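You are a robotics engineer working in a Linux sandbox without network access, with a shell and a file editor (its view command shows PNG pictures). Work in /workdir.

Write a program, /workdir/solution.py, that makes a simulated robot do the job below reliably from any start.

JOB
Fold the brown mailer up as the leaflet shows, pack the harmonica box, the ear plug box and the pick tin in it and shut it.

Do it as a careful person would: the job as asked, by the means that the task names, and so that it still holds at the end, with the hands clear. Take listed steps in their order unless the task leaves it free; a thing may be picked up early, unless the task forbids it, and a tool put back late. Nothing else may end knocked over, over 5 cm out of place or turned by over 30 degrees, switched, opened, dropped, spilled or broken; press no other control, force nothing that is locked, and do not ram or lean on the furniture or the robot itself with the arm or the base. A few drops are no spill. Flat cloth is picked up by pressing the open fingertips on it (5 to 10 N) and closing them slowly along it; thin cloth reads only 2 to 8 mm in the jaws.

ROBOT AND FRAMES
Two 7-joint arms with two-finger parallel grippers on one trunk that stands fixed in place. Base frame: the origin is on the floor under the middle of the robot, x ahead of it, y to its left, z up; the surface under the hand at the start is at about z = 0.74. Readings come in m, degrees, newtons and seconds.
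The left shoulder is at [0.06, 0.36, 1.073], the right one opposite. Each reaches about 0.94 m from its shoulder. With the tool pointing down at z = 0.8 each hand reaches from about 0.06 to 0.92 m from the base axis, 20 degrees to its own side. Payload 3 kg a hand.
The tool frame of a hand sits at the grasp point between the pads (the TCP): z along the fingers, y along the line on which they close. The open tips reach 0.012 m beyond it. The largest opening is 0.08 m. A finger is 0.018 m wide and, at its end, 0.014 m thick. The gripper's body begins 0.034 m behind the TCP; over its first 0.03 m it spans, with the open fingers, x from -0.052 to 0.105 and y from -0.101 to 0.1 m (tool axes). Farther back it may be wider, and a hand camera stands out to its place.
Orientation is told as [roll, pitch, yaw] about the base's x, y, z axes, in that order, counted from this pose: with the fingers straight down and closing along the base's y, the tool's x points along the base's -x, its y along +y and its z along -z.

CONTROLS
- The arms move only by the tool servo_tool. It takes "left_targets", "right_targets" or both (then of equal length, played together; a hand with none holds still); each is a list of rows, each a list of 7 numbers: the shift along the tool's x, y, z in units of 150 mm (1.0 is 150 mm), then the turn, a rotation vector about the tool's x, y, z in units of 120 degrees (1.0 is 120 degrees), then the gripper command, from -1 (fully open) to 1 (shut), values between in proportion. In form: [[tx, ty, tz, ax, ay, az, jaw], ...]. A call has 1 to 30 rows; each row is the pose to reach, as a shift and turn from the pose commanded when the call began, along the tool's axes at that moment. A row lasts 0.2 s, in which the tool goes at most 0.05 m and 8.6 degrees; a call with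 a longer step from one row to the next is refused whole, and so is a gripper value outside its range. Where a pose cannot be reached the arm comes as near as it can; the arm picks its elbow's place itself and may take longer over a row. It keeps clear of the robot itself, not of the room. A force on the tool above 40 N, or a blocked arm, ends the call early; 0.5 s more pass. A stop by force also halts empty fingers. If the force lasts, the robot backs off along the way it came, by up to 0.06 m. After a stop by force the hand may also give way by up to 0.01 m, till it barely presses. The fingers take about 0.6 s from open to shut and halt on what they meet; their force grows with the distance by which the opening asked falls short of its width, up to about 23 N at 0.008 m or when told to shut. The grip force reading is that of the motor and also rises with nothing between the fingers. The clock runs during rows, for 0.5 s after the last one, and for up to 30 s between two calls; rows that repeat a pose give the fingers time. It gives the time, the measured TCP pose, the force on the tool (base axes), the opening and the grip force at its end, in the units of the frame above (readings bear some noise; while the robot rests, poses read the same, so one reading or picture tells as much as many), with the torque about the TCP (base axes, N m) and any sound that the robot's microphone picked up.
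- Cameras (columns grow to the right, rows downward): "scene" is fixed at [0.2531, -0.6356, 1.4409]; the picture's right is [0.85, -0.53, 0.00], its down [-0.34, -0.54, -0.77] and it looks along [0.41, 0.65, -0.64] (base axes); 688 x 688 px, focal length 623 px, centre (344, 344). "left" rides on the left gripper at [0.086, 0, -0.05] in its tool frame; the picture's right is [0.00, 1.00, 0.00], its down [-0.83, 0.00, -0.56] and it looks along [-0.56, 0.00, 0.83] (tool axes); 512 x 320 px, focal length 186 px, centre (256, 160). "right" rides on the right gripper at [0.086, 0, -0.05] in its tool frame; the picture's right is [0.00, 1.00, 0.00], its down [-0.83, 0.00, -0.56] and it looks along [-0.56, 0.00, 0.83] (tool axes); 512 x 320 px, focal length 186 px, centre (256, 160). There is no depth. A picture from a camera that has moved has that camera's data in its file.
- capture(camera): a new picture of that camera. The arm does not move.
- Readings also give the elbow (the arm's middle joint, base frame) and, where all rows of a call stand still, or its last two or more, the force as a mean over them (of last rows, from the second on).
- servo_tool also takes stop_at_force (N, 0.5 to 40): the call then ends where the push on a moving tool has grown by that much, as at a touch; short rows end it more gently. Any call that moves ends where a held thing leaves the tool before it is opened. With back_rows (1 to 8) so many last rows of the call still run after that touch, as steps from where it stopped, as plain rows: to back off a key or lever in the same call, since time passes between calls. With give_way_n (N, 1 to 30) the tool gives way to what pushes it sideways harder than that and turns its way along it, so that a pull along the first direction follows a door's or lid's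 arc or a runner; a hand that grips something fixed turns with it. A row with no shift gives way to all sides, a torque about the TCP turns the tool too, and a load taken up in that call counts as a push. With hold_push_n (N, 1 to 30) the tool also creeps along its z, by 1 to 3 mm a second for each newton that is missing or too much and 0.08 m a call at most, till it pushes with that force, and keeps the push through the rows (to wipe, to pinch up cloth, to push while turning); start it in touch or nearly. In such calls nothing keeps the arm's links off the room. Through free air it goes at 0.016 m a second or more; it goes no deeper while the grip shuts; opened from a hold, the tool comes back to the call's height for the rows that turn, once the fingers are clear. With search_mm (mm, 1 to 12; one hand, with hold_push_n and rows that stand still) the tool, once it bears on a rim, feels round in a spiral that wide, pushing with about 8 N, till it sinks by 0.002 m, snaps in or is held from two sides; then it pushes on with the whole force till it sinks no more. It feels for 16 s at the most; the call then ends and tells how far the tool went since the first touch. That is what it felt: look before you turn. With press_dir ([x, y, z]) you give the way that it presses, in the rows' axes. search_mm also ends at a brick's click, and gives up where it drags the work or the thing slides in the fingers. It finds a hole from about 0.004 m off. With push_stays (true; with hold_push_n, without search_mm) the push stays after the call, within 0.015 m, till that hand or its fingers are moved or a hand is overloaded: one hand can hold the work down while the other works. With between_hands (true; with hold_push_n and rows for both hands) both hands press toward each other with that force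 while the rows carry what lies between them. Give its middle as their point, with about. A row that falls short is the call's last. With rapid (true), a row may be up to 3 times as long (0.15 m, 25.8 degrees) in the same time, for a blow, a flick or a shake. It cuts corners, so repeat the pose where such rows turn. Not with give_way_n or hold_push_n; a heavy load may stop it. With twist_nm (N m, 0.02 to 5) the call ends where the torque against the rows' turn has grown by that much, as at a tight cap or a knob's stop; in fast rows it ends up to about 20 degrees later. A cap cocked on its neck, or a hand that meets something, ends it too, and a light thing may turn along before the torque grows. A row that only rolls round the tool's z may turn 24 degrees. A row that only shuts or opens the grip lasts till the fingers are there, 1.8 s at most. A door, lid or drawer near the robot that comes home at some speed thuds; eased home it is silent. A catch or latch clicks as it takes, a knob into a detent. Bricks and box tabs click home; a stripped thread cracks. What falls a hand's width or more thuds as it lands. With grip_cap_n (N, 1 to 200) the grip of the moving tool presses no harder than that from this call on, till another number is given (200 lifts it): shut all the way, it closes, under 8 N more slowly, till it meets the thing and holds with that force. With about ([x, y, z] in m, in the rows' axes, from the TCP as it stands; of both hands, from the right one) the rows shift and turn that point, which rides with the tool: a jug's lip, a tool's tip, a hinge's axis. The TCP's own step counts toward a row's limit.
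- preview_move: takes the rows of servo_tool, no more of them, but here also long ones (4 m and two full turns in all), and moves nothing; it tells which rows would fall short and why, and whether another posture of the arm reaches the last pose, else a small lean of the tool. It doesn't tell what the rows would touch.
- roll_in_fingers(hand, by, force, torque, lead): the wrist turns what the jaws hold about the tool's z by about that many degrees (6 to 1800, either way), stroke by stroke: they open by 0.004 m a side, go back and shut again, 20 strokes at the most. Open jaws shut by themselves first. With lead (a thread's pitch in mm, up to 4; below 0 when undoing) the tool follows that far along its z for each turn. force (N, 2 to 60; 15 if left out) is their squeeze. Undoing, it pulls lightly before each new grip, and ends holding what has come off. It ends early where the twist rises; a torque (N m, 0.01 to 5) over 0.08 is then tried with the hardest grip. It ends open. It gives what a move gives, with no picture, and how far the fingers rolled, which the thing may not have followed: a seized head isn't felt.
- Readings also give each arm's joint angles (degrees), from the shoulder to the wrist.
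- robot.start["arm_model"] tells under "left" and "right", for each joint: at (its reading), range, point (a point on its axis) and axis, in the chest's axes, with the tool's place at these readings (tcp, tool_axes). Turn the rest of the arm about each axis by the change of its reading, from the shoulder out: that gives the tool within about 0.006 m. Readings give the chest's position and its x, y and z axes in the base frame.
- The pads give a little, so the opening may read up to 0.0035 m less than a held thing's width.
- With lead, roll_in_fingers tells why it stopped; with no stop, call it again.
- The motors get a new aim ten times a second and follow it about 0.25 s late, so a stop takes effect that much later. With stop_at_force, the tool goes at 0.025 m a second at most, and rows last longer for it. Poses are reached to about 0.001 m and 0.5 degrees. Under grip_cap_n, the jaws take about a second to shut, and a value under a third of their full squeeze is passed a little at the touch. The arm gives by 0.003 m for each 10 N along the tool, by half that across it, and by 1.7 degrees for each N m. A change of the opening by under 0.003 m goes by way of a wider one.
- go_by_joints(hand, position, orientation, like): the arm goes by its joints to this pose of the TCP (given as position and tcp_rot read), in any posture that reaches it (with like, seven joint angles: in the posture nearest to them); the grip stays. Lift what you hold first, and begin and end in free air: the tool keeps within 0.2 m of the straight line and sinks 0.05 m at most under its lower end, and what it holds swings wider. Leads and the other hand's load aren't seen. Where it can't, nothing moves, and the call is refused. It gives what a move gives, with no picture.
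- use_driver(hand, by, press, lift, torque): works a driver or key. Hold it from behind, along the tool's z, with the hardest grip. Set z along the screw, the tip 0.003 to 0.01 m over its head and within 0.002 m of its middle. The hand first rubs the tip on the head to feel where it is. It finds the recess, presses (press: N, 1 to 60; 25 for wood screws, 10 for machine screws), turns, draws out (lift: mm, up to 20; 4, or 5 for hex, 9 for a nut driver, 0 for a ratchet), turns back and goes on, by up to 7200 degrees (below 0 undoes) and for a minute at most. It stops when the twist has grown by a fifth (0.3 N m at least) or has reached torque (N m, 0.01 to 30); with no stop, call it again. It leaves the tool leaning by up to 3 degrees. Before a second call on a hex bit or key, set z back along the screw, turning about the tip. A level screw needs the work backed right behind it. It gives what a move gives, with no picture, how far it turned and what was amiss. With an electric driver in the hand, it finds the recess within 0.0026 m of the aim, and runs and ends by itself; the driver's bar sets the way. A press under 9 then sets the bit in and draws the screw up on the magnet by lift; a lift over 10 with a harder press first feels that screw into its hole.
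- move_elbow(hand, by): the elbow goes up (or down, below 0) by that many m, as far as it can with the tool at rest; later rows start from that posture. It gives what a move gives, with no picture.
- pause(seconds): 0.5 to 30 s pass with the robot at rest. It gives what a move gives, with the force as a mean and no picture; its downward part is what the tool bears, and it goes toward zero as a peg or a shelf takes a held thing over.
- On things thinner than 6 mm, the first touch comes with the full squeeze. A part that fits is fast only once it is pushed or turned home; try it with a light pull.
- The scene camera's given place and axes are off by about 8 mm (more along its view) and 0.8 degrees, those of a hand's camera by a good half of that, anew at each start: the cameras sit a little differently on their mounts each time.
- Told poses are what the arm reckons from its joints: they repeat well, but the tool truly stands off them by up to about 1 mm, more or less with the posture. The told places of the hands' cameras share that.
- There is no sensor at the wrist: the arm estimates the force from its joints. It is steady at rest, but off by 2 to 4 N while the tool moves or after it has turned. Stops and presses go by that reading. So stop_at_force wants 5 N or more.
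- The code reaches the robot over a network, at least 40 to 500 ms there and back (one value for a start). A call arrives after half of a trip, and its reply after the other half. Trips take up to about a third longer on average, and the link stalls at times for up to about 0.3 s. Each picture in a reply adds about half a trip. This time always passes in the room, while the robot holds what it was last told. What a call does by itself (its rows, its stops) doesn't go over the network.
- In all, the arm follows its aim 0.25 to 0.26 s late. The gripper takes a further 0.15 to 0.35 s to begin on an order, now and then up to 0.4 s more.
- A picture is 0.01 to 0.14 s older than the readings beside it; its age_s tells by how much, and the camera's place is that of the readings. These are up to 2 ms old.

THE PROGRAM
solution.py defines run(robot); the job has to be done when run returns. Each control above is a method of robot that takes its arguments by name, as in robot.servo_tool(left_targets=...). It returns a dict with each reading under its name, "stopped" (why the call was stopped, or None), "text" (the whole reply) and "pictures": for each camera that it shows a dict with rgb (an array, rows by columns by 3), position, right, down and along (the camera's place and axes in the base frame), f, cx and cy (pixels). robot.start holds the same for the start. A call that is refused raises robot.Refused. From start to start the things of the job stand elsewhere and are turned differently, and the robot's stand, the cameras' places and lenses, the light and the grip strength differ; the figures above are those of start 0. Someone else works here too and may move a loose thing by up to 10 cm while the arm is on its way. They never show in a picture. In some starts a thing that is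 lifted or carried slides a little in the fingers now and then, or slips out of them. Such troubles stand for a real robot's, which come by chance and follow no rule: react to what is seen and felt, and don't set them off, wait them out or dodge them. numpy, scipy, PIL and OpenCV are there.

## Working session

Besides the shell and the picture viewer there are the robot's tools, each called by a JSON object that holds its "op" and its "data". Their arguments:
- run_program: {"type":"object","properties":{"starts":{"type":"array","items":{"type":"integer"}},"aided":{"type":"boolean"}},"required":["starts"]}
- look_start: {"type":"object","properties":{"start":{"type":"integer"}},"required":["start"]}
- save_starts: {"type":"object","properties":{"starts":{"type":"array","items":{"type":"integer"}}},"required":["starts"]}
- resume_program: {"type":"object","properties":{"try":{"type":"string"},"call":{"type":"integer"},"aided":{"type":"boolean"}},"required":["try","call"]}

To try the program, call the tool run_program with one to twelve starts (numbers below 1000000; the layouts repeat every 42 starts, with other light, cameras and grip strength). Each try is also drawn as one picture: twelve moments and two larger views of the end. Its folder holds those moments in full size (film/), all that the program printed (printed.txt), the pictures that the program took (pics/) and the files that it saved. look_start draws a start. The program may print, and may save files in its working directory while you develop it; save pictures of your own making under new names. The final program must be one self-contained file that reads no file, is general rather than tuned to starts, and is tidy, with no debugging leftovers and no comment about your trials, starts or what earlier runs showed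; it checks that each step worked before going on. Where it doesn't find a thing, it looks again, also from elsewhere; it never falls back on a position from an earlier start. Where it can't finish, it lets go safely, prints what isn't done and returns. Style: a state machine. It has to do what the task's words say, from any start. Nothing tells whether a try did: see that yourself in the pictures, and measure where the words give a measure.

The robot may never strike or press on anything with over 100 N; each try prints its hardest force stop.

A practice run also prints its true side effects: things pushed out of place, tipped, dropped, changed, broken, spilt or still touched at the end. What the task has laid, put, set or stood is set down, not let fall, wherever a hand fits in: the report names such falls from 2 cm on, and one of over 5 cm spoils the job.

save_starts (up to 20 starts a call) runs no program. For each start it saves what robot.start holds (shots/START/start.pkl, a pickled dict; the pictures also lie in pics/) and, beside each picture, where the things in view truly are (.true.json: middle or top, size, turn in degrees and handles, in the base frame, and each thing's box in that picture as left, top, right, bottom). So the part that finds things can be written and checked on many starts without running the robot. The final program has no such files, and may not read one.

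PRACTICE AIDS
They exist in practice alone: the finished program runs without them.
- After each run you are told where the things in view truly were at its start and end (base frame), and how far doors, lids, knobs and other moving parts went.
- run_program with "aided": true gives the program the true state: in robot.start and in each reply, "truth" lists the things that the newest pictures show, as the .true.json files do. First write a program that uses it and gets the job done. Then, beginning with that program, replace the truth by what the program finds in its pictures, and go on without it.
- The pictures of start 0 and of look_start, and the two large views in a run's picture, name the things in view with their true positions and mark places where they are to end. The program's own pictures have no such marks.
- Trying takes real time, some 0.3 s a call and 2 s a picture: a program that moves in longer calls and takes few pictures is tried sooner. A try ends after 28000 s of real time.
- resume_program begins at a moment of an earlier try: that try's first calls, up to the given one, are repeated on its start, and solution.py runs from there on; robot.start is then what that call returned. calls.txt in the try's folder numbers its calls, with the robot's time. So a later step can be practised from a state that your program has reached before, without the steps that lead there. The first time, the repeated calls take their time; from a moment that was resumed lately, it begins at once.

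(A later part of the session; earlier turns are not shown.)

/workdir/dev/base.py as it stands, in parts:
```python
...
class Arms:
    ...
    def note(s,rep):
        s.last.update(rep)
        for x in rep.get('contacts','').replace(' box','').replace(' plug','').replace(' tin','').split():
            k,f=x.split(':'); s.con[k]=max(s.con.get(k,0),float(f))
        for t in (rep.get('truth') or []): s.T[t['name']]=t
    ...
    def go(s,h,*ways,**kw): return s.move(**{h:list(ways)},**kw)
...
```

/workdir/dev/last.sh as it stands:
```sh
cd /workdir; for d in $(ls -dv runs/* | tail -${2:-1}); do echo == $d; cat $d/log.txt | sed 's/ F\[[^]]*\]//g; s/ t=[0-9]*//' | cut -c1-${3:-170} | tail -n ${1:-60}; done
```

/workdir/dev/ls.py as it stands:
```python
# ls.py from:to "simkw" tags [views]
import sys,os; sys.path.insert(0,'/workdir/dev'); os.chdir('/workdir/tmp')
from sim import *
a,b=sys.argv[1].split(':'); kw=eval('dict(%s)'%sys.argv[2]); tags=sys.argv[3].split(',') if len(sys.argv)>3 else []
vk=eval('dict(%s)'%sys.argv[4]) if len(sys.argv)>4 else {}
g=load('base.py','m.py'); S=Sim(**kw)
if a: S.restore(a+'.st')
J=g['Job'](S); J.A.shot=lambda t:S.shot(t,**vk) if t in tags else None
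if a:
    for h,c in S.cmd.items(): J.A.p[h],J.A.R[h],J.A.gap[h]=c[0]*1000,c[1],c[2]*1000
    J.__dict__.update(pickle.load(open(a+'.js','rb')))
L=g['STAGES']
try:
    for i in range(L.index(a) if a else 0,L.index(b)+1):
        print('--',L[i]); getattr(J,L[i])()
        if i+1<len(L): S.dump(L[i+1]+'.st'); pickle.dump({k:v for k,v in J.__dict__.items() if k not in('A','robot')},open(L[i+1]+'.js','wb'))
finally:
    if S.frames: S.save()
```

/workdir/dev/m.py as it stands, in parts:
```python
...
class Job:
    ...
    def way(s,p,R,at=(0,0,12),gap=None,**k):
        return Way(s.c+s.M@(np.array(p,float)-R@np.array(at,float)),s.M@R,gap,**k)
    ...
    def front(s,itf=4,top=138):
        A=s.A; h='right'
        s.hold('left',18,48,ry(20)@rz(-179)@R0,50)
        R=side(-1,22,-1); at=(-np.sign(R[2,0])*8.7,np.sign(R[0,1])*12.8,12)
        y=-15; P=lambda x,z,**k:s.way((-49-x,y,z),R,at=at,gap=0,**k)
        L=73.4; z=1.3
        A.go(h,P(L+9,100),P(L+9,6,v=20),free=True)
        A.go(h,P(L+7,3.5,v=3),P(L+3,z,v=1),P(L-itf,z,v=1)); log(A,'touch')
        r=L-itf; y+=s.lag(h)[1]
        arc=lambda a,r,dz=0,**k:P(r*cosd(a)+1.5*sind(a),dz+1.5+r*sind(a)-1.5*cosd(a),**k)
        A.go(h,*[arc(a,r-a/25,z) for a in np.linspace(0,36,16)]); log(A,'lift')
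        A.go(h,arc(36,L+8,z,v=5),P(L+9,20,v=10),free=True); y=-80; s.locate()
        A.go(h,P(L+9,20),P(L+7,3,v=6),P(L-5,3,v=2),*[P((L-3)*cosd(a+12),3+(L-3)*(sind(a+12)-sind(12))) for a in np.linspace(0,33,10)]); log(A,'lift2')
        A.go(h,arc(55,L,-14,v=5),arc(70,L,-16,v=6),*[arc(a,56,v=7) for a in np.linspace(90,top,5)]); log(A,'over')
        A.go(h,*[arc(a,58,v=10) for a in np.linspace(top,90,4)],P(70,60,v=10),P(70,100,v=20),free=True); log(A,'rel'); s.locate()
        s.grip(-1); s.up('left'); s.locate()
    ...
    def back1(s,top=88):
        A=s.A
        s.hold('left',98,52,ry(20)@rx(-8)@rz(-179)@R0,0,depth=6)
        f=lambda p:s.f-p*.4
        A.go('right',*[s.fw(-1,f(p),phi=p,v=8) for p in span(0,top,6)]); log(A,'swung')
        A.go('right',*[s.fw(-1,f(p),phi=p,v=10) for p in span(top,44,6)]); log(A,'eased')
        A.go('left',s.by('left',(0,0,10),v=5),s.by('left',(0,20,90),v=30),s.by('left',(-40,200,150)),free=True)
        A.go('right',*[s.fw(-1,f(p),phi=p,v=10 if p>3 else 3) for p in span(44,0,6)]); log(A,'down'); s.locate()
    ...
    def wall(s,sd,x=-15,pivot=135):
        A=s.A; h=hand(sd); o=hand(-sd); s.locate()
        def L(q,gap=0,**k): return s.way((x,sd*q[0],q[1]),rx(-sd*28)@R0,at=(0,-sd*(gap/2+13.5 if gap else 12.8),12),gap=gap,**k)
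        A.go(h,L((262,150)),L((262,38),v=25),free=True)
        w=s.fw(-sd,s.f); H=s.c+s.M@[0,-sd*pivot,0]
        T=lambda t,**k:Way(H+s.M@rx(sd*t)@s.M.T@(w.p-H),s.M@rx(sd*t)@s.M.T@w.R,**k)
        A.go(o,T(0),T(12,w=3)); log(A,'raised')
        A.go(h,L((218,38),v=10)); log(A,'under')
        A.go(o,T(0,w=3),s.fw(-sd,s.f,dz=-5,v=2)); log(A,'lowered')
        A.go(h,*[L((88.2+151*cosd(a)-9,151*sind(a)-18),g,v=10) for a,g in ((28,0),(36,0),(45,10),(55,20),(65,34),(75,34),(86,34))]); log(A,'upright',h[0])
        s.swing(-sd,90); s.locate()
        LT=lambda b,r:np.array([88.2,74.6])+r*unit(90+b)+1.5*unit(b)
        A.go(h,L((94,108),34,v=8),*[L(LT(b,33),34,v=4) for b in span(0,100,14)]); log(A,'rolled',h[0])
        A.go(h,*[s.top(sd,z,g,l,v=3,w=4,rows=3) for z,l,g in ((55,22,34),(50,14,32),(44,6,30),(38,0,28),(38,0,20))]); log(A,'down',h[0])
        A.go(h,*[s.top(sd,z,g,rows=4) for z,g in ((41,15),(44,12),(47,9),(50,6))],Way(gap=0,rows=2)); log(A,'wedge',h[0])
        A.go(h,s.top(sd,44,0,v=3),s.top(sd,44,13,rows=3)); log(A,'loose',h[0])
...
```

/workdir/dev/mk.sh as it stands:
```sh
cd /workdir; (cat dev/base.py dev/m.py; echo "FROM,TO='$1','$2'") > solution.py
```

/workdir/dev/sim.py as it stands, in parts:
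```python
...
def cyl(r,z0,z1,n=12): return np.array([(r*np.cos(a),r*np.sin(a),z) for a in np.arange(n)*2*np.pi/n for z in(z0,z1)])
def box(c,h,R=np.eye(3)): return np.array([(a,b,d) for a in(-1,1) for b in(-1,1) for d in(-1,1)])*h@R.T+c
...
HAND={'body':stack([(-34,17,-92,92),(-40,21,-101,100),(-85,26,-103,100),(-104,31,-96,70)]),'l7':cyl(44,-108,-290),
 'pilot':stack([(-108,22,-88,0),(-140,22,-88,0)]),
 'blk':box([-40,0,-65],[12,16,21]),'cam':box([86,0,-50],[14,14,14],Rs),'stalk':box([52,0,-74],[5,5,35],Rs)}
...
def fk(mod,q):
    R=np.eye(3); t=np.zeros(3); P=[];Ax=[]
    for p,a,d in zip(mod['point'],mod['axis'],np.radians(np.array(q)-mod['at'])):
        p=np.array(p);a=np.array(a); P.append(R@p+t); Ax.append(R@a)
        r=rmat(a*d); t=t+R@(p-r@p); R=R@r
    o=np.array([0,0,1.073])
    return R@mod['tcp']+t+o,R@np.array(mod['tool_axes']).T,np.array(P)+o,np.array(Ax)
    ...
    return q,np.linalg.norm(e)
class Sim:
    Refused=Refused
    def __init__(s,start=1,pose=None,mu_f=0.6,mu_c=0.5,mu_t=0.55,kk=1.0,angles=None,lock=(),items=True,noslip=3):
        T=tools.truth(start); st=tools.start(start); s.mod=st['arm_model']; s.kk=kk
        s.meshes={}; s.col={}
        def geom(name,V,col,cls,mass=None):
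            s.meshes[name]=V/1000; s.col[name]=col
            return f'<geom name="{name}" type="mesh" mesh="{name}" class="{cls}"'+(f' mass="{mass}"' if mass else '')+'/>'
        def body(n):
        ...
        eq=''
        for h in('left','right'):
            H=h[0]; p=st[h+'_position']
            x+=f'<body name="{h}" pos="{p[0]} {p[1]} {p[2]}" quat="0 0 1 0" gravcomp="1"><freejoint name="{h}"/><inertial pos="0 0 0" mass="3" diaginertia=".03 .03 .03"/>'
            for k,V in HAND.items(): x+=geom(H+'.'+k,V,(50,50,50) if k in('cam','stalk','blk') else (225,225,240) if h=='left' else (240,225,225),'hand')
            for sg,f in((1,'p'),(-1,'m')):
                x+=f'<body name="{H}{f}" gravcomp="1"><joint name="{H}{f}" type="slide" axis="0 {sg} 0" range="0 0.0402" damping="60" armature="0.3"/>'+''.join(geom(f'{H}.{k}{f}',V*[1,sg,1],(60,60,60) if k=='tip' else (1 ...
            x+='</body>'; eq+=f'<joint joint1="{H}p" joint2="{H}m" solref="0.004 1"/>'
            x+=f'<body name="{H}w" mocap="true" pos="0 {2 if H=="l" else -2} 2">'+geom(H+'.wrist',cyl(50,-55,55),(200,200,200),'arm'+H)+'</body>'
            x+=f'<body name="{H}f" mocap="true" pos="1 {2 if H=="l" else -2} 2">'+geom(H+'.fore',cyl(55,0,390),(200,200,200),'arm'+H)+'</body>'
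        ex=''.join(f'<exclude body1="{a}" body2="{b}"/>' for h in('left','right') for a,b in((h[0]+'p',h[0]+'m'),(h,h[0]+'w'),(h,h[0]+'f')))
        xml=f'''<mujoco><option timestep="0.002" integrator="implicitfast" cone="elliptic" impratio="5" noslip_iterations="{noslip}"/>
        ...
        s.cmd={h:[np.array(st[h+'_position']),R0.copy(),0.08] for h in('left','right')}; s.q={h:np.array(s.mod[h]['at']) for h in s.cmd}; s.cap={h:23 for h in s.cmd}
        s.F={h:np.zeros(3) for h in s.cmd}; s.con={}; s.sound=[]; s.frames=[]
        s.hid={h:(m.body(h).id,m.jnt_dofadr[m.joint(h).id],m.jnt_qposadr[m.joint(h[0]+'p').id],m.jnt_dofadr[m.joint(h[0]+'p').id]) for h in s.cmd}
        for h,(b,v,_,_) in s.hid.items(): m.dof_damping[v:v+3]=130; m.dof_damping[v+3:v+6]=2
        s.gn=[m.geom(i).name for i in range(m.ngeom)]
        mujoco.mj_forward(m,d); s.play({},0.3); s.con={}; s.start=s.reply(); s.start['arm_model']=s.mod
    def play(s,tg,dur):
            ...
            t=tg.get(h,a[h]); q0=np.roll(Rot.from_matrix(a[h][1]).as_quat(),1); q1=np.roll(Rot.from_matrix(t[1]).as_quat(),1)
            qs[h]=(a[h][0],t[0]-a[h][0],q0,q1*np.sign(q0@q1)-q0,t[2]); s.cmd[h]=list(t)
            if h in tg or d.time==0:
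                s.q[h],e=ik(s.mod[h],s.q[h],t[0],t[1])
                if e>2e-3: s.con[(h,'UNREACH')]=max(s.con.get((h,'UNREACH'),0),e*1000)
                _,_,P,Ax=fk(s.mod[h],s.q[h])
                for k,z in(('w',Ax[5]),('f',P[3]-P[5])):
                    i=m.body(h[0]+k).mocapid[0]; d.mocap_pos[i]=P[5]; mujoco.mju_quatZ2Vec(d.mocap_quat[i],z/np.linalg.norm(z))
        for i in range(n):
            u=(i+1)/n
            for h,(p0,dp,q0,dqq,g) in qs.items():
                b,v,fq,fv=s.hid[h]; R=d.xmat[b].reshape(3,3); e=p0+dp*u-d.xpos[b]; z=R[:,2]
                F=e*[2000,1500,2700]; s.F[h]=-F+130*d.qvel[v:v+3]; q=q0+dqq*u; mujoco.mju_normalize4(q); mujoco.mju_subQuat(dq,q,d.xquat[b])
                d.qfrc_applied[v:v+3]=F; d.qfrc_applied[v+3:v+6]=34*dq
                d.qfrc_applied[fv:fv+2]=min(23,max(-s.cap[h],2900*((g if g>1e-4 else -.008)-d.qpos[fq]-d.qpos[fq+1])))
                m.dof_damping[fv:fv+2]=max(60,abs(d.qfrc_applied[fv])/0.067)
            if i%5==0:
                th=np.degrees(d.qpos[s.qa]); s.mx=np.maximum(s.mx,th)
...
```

View /workdir/runs/046_start19/film.png

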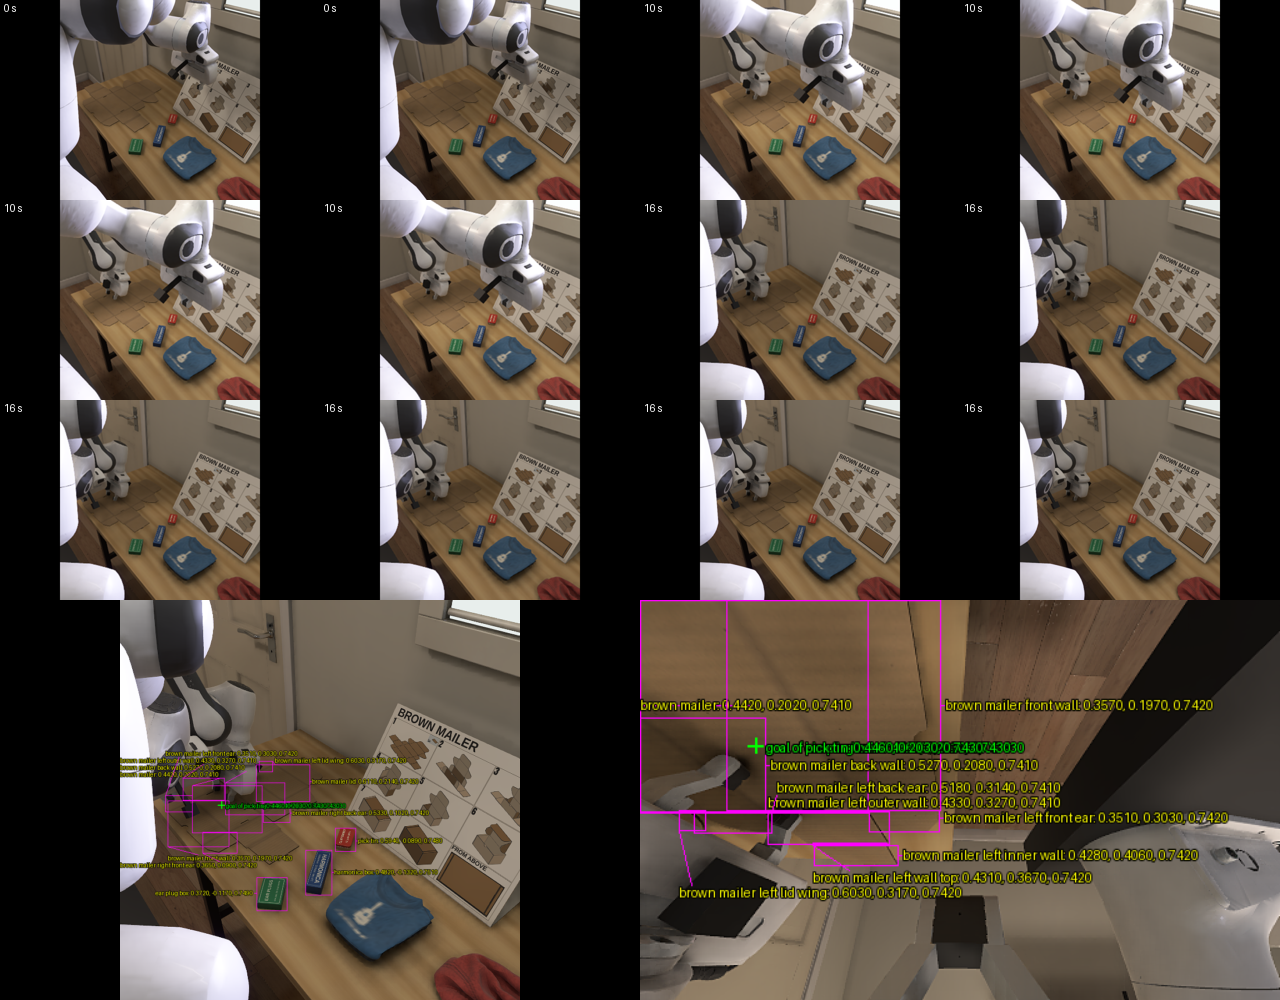

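```bash
cd /workdir; python3 - <<'EOF'
s=open('dev/sim.py').read()
s=s.replace("geom(H+'.wrist',cyl(50,-55,55)","geom(H+'.wrist',cyl(52,-125,50)")
s=s.replace("class Sim:","""from scipy.spatial import cKDTree
def cloud(V,step):
    H=ConvexHull(V); out=[]
    for a,b,c in V[H.simplices]:
        n=int(max(np.linalg.norm(a-b),np.linalg.norm(a-c),np.linalg.norm(b-c))/step)+1
        out+=[a+(b-a)*i/n+(c-a)*j/n for i in range(n+1) for j in range(n+1-i)]
    out=np.array(out); return out[np.unique(np.round(out/step),axis=0,return_index=True)[1]]/1000
CL={k:cloud(V,14) for k,V in {**HAND,'tip':box([0,0,-11],[9,20,23]),'wrist':cyl(52,-125,50),'fore':cyl(55,0,390)}.items()}; CN=np.concatenate([[k]*len(v) for k,v in CL.items()])
def zto(z): z=z/np.linalg.norm(z); x=np.cross(z,[.3,.1,.9]); x/=np.linalg.norm(x); return np.array([x,np.cross(z,x),z])
def armcloud(mod,q):
    t,R,P,Ax=fk(mod,q)
    return np.vstack([v@zto(Ax[5])+P[5] if k=='wrist' else v@zto(P[3]-P[5])+P[5] if k=='fore' else v@R.T+t for k,v in CL.items()])
def clearance(mod,q):
    a,b=armcloud(mod['left'],q['left']),armcloud(mod['right'],q['right']); d,j=cKDTree(a).query(b,distance_upper_bound=.06); i=d.argmin()
    return (d[i]*1000,CN[j[i]]+'/'+CN[i]) if d[i]<1 else (60,'')
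class Sim:""")
s=s.replace("""        for i in range(n):
            u=(i+1)/n""","""        if tg: s.near=min(s.near,clearance(s.mod,s.q))
        for i in range(n):
            u=(i+1)/n""").replace("s.con={}; s.sound=[]; s.frames=[]","s.con={}; s.near=(60,''); s.sound=[]; s.frames=[]")
s=s.replace("; s.con={}\n        return r","""; s.con={}
        if s.near[0]<22: r['contacts']+=f' NEAR-{s.near[1]}:{-s.near[0]:.0f}'
        s.near=(60,'')
        return r""")
open('dev/sim.py','w').write(s)
s=open('dev/base.py').read()
s=s.replace("s.con[k]=max(s.con.get(k,0),float(f))","s.con[k]=max(s.con.get(k,-99),float(f))")
open('dev/base.py','w').write(s)
s=open('dev/m.py').read()
s=s.replace("A.go(h,P(L+9,100),P(L+9,6,v=20),free=True)","A.go(h,s.way((-135,-190,130),R,gap=0),s.way((-135,-100,50),R),P(L+9,30),P(L+9,6,v=15),free=True)")
open('dev/m.py','w').write(s)
EOF
python3 dev/ls.py :wall_l "start=19" | sed 's/ F\[[^]]*\]//g; s/ e\[[^]]*\]//g; s/ t=[0-9]*//' | cut -c1-170 | grep -E "NEAR|UNRE|NOTE|RESY|body|cam|blk|l7|e[0-9]+ |raised|under|lowered"; sh dev/mk.sh look0 lock_l
```

```text
7 touch L w50 R w-3 ::  | 441 202 741 y4 t0 base~l.tipm:7 NEAR-wrist/pilot:-21
8 lift L w50 R w-3 :: FW=35 | 442 202 741 y4 t0 base~l.tipm:8 NEAR-wrist/pilot:-4
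10 lift2 L w50 R w-2 :: FW=44 | 442 202 741 y5 t0 base~l.tipm:8 l.wrist~r.pilot:8 NEAR-wrist/pilot:-1 FW~r.tipm:8
11 over L w50 R w-2 :: FW=136 | 442 202 741 y5 t0 base~l.tipm:8 FW~r.tipm:7 FW~r.rootm:3 LFE~base:3 RFE~base:3 NEAR-body/body:-20
12 rel L w50 R w-2 :: FW=72 | 441 202 741 y5 t0 LFE~base:3 RFE~base:3 base~l.tipm:8 FW~r.tipm:2 RFE~r.tipm:2 NEAR-body/body:-20
14 grip R w3 :: FW=72 | 441 201 741 y5 t0 base~l.tipm:8 NEAR-wrist/body:-16
17 hold L w-2 :: FW=72 | 441 201 742 y5 t0 base~l.tipm:7 NEAR-body/body:-12
19 swung L w-2 R w2 :: FW=38 BW=87 | 488 205 790 y4 t87 NEAR-wrist/blk:-4
20 eased L w-2 R w2 :: FW=55 BW=43 | 454 202 776 y5 t44 NEAR-wrist/blk:-5
24 under L w-2 R w3 :: FW=71 BW=41 | 441 203 743 y5 t1 TF~l.rootp:1
38 ear60 L w-2 :: FW=90 BW=62 LFE=80 | 436 202 741 y7 t0 left~UNREACH:16 LFE~l.rootp:3 LFE~l.tipp:3
45 e30 L w35 :: FW=90 BW=87 LFE=73 LBE=35 | 436 202 741 y7 t0 LBE~l.tipm:2 RW~r.body:1 LID~r.body:0
46 e60 L w9 :: FW=90 BW=85 LFE=73 LBE=67 | 436 202 741 y7 t0 RW~r.body:1 LBE~l.tipm:2 LID~r.body:1
47 e90 L w-2 :: FW=90 BW=60 LFE=73 LBE=95 | 436 202 741 y7 t0 LBE~l.tipm:5 LBE~l.tipp:7
48 e120 L w-2 :: FW=90 BW=61 LFE=73 LBE=120 | 436 202 741 y7 t0 LBE~l.tipm:1
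49 e130 L w-2 :: FW=90 BW=58 LFE=73 LBE=126 | 436 202 741 y7 t0 LBE~l.tipm:1
54 raised L w-2 R w3 :: FW=70 BW=63 LFE=72 LBE=66 RO=3 RT=3 RI=3 | 437 197 765 y6 t9 
55 under L w-2 R w3 :: FW=66 BW=61 LFE=72 LBE=66 LO=4 LT=3 LI=3 RO=3 | 439 192 756 y5 t8 LI~l.tipm:5
56 lowered L w-2 R w3 :: FW=72 BW=62 LFE=72 LBE=66 LO=11 LT=10 LI=10 | 435 202 741 y7 t0 LI~l.tipm:3 LI~l.rootm:3
60 down L w20 :: FW=90 BW=60 LFE=90 LBE=90 LO=90 LT=107 LI=55 | 436 202 741 y7 t0 LFE~LO:3 LFE~LT:8 LI~l.tipm:3 NEAR-body/blk:-14
61 wedge L w9 :: FW=90 BW=61 LFE=89 LBE=89 LO=89 LT=95 LI=86 RO=3 | 436 205 747 y7 t3 LFE~LO:2 LFE~LT:4 LI~base:7 LFE~LI:10 LBE~LI:5 RBE~RO:5 NEAR-body/blk:-17
62 loose L w14 :: FW=90 BW=61 LFE=89 LBE=89 LO=89 LT=94 LI=80 RO=2 | 436 205 744 y7 t2 LI~base:6 LFE~LI:8 LBE~LI:5 RBE~RO:3 NEAR-body/blk:-19
```

```bash
cd /workdir; sed -i 's/T(12,w=3)/T(16,w=3)/; s/L((262,38),v=25)/L((262,32),v=25)/; s/L((218,38),v=10)/L((218,32),v=10)/; s/98,52,ry(20)@rx(-8)/98,62,ry(20)@rx(-18)/' dev/m.py; sh dev/mk.sh look0 lock_l
```

```text
(no output)
```

{"op": "run_program", "data": {"starts": [29], "aided": true}}

```text
start 29: the program ran to its end; ended at 211 s after 69 calls; force stops 4, the hardest at 46 N; side effects: mailer left roll is still touched; mailer leaflet is still touched; picture: runs/047_start29/film.png
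truly, at the start (base frame, m): brown mailer middle [0.538, 0.136, 0.741], turned -87.0 degrees; harmonica box middle [0.624, -0.142, 0.751], turned 9.0 degrees; brown mailer inside top [0.542, 0.136, 0.743], turned -87.0 degrees; ear plug box middle [0.431, -0.061, 0.749], turned 89.0 degrees; pick tin middle [0.636, -0.048, 0.748], turned -119.0 degrees; brown mailer left outer wall middle [0.531, 0.261, 0.741], turned to -0.0 degrees (shut 90.0, open 0.0); brown mailer left wall top middle [0.529, 0.301, 0.741], turned to 0.0 degrees (shut 90.0, open 0.0); brown mailer left back ear middle [0.616, 0.247, 0.741], turned to 0.0 degrees (shut 90.0, open 0.0); brown mailer left inner wall middle [0.527, 0.339, 0.741], turned to 0.0 degrees (shut 90.0, open 0.0); folded blue baby shirt middle [0.545, -0.295, 0.77], turned -89.0 degrees; brown mailer left front ear middle [0.448, 0.238, 0.741], turned to -0.0 degrees (shut 90.0, open 0.0); brown mailer back wall middle [0.624, 0.141, 0.741], turned to -0.0 degrees (shut 90.0, open 0.0); brown mailer left lid wing middle [0.7, 0.249, 0.741], turned to 0.0 degrees (shut 90.0, open 0.0); folded grey baby shirt middle [0.553, -0.292, 0.75], turned -91.0 degrees; brown mailer front wall middle [0.453, 0.131, 0.741], turned to -0.0 degrees (shut 90.0, open 0.0); brown mailer lid middle [0.707, 0.145, 0.741], turned to -0.0 degrees (shut 90.0, open 0.0)
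truly, at the end (base frame, m): brown mailer middle [0.553, 0.132, 0.741], turned -89.0 degrees; harmonica box middle [0.624, -0.142, 0.751], turned 9.0 degrees; brown mailer inside top [0.557, 0.132, 0.743], turned -89.0 degrees; ear plug box middle [0.431, -0.061, 0.749], turned 89.0 degrees; pick tin middle [0.637, -0.048, 0.748], turned -117.0 degrees; brown mailer left front ear middle [0.516, 0.216, 0.78], turned to 89.3 degrees (shut 90.0, open 0.0); brown mailer left inner wall middle [0.551, 0.212, 0.781], turned to 105.4 degrees (shut 90.0, open 0.0); brown mailer left outer wall middle [0.551, 0.221, 0.778], turned to 89.6 degrees (shut 90.0, open 0.0); brown mailer left wall top middle [0.551, 0.217, 0.816], turned to 70.6 degrees (shut 90.0, open 0.0); brown mailer left back ear middle [0.603, 0.219, 0.782], turned to 89.2 degrees (shut 90.0, open 0.0); brown mailer right lid wing middle [0.674, 0.031, 0.839], turned to 0.0 degrees (shut 90.0, open 0.0); brown mailer front wall middle [0.497, 0.131, 0.777], turned to 78.1 degrees (shut 90.0, open 0.0); brown mailer back wall middle [0.623, 0.134, 0.771], turned to 54.6 degrees (shut 90.0, open 0.0); brown mailer right back ear middle [0.625, 0.027, 0.77], turned to -0.5 degrees (shut 90.0, open 0.0); brown mailer left lid wing middle [0.668, 0.239, 0.839], turned to 1.0 degrees (shut 90.0, open 0.0); brown mailer right inner wall middle [0.558, -0.072, 0.743], turned to 1.1 degrees (shut 90.0, open 0.0)
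truly, parts that move: brown mailer left outer wall turns from 90 (shut) to 0 (open) degrees: -0 at the start, -3.5 to 90 on the way, 89.6 at the end; brown mailer left wall top turns from 90 (shut) to 0 (open) degrees: 0 at the start, -3 to 99.5 on the way, 70.6 at the end; brown mailer left back ear turns from 90 (shut) to 0 (open) degrees: 0 at the start, -0.7 to 128.1 on the way, 89.2 at the end; brown mailer left inner wall turns from 90 (shut) to 0 (open) degrees: 0 at the start, -2.7 to 112 on the way, 105.4 at the end; brown mailer left front ear turns from 90 (shut) to 0 (open) degrees: -0 at the start, -1.5 to 140.3 on the way, 89.3 at the end; brown mailer back wall turns from 90 (shut) to 0 (open) degrees: -0 at the start, -0 to 87.9 on the way, 54.6 at the end; brown mailer left lid wing turns from 90 (shut) to 0 (open) degrees: 0 at the start, 0 to 1.1 on the way, 1 at the end; brown mailer front wall turns from 90 (shut) to 0 (open) degrees: -0 at the start, -0 to 135.5 on the way, 78.1 at the end
```

```bash
cd /workdir; sh dev/last.sh 80 | tail -n +7
```

```text
8 lift L e[2.8 -0.1 7.8] w50 R e[-3.0 -0.1 -0.2] w0 :: FW=33 | 539 136 741 y3 t0 
10 lift2 L e[3.3 -0.1 7.8] w50 R e[-2.8 -0.8 0.3] w0 :: FW=42 | 540 136 741 y4 t0 
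11 over L e[3.3 -0.1 7.8] w50 R e[0.2 0.7 1.6] w0 :: FW=136 | 540 136 741 y4 t0 
12 rel L e[3.3 -0.1 7.8] w50 R e[-0.2 -0.2 0.2] w0 :: FW=69 | 540 136 741 y4 t0 
14 grip R e[0.2 0.2 -0.1] w3 :: FW=69 | 540 136 741 y4 t0 
-- back1
17 hold L e[1.5 0.3 4.2] w0 :: FW=69 | 540 136 742 y4 t0 
19 swung L e[1.7 -0.1 4.6] w0 R e[-0.8 -0.1 1.0] w3 :: FW=39 BW=83 | 587 137 792 y5 t84 
20 eased L e[1.4 0.3 4.2] w0 R e[-0.0 0.1 0.5] w3 :: FW=52 BW=43 | 554 137 776 y4 t43 
22 down L e[-0.4 -0.2 0.1] w0 R e[0.6 0.2 0.8] w3 :: FW=69 BW=32 | 541 136 742 y4 t0 
-- back2
24 under L e[0.2 0.4 -0.3] w0 R e[0.7 -0.1 0.4] w3 :: FW=69 BW=39 | 542 135 742 y3 t0 
27 hold R e[2.4 -0.0 6.9] w40 :: BW=36 | 541 133 742 y2 t0 
28 b60 L e[0.4 0.7 -0.5] w0 R e[2.4 -0.0 6.8] w40 :: BW=56 LID=2 RO=3 | 541 133 750 y2 t4 
29 b90 L e[0.1 -0.1 0.1] w0 R e[2.4 -0.0 6.8] w40 :: BW=85 LID=6 | 541 133 751 y2 t4 
30 b142 L e[0.1 0.3 0.2] w0 R e[2.4 0.1 6.9] w40 :: FW=68 LID=8 | 540 134 742 y2 t0 
31 rel L e[-0.0 -0.4 0.0] w0 R e[2.4 0.1 6.9] w40 :: FW=68 BW=63 | 540 134 742 y2 t0 
-- grip_r
34 grip R e[0.2 0.0 0.1] w3 :: FW=68 BW=62 | 540 133 742 y1 t0 
35 fw68.4 R e[0.3 0.1 4.4] w3 :: FW=68 BW=62 | 540 133 742 y1 t0 
-- ears_l
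36 fw90 R e[1.3 0.1 4.7] w3 :: FW=90 BW=62 | 541 133 741 y1 t0 
38 ear60 L e[-0.4 0.4 -0.3] w0 :: FW=89 BW=61 LFE=76 | 545 131 742 y-1 t0 
39 ear100 L e[0.6 0.6 0.0] w0 :: FW=89 BW=61 LFE=131 | 543 131 741 y0 t0 
40 ear108 L e[-0.0 0.7 0.1] w0 :: FW=89 BW=61 LFE=140 | 542 132 741 y1 t0 
41 rel L e[-0.6 0.1 0.3] w0 :: FW=90 BW=61 LFE=73 | 542 133 741 y1 t0 
44 behind L e[0.2 0.4 -0.5] w44 :: FW=90 LFE=73 | 542 133 742 y1 t0 
45 e30 L e[-0.2 0.2 -0.0] w36 :: FW=90 BW=88 LFE=73 LBE=35 | 541 133 742 y2 t0 
46 e60 L e[-0.1 0.6 0.5] w10 :: FW=90 BW=88 LFE=73 LBE=67 | 542 132 742 y1 t0 
47 e90 L e[0.6 1.0 -0.0] w0 :: FW=89 BW=67 LFE=73 LBE=94 | 544 131 741 y0 t0 
48 e120 L e[-0.5 0.2 0.2] w0 :: FW=89 BW=65 LFE=73 LBE=122 | 542 132 741 y1 t0 
49 e130 L e[0.3 0.9 0.1] w0 :: FW=89 BW=61 LFE=73 LBE=128 | 542 132 741 y1 t0 
50 rel L e[0.3 0.1 0.1] w0 :: FW=90 BW=58 LFE=73 LBE=66 | 542 132 741 y1 t0 
-- wall_l
52 fw72 R e[2.2 0.9 3.9] w3 :: FW=71 BW=58 LFE=73 LBE=66 | 544 133 742 y1 t0 
54 raised L e[-0.1 0.3 -0.4] w0 R e[-0.0 0.3 1.4] w3 :: FW=72 BW=57 LFE=73 RO=3 RT=8 RI=4 | 544 127 779 y2 t15 
55 under L e[0.2 1.1 0.5] w0 R e[0.3 -1.2 0.5] w3 :: FW=72 BW=57 LFE=73 LO=-4 LT=-3 LI=-3 RO=3 RT=8 RI=3 | 544 124 777 y1 t14 
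56 lowered L e[0.2 1.4 0.4] w0 R e[1.3 -0.5 4.3] w3 :: FW=72 BW=57 LFE=73 LO=10 LT=12 LI=11 | 546 132 741 y1 t0 
57 upright L e[0.1 0.4 0.1] w34 :: FW=71 LFE=87 LBE=85 LO=83 LT=9 LI=7 | 546 132 741 y1 t0 
58 fw90 R e[1.8 0.1 4.0] w3 :: FW=89 LFE=89 LBE=85 LO=84 LT=8 LI=6 | 546 133 741 y1 t0 
59 rolled L e[0.1 -0.4 2.3] w34 :: FW=89 BW=54 LFE=90 LBE=90 LO=90 LT=100 LI=21 | 546 133 741 y1 t0 
60 down L e[0.1 -0.3 0.6] w21 :: FW=89 BW=54 LFE=90 LBE=89 LO=90 LT=98 LI=63 | 546 133 741 y1 t0 
61 wedge L e[0.3 0.5 -0.8] w9 :: FW=90 BW=54 LFE=90 LBE=90 LO=90 LT=68 LI=112 RO=2 | 546 136 746 y1 t3 
62 loose L e[-0.3 -0.1 1.4] w14 :: FW=90 BW=55 LFE=90 LBE=89 LO=90 LT=70 LI=108 | 546 134 743 y2 t1 
-- lock_l
63 palm L e[0.4 0.7 4.3] w14 R e[1.9 0.3 3.7] w3 :: FW=89 BW=55 LFE=89 LBE=89 LO=90 LT=70 LI=107 | 546 133 741 y1 t0 
64 fwfree L e[0.6 0.7 4.3] w14 R e[0.3 -0.3 0.1] w50 :: FW=78 BW=55 LFE=89 LBE=89 LO=90 LT=70 LI=106 | 546 133 741 y1 t0 
NOTE 66 ['stopped in row 30 (right hand):  40 N ']
NOTE 67 ['stopped in row 27 (right hand):  42 N ']
NOTE 68 ['stopped in row 12 (right hand):  43 N ']
NOTE 69 ['stopped in row 13 (right hand):  46 N ']
BLOCKED 
```

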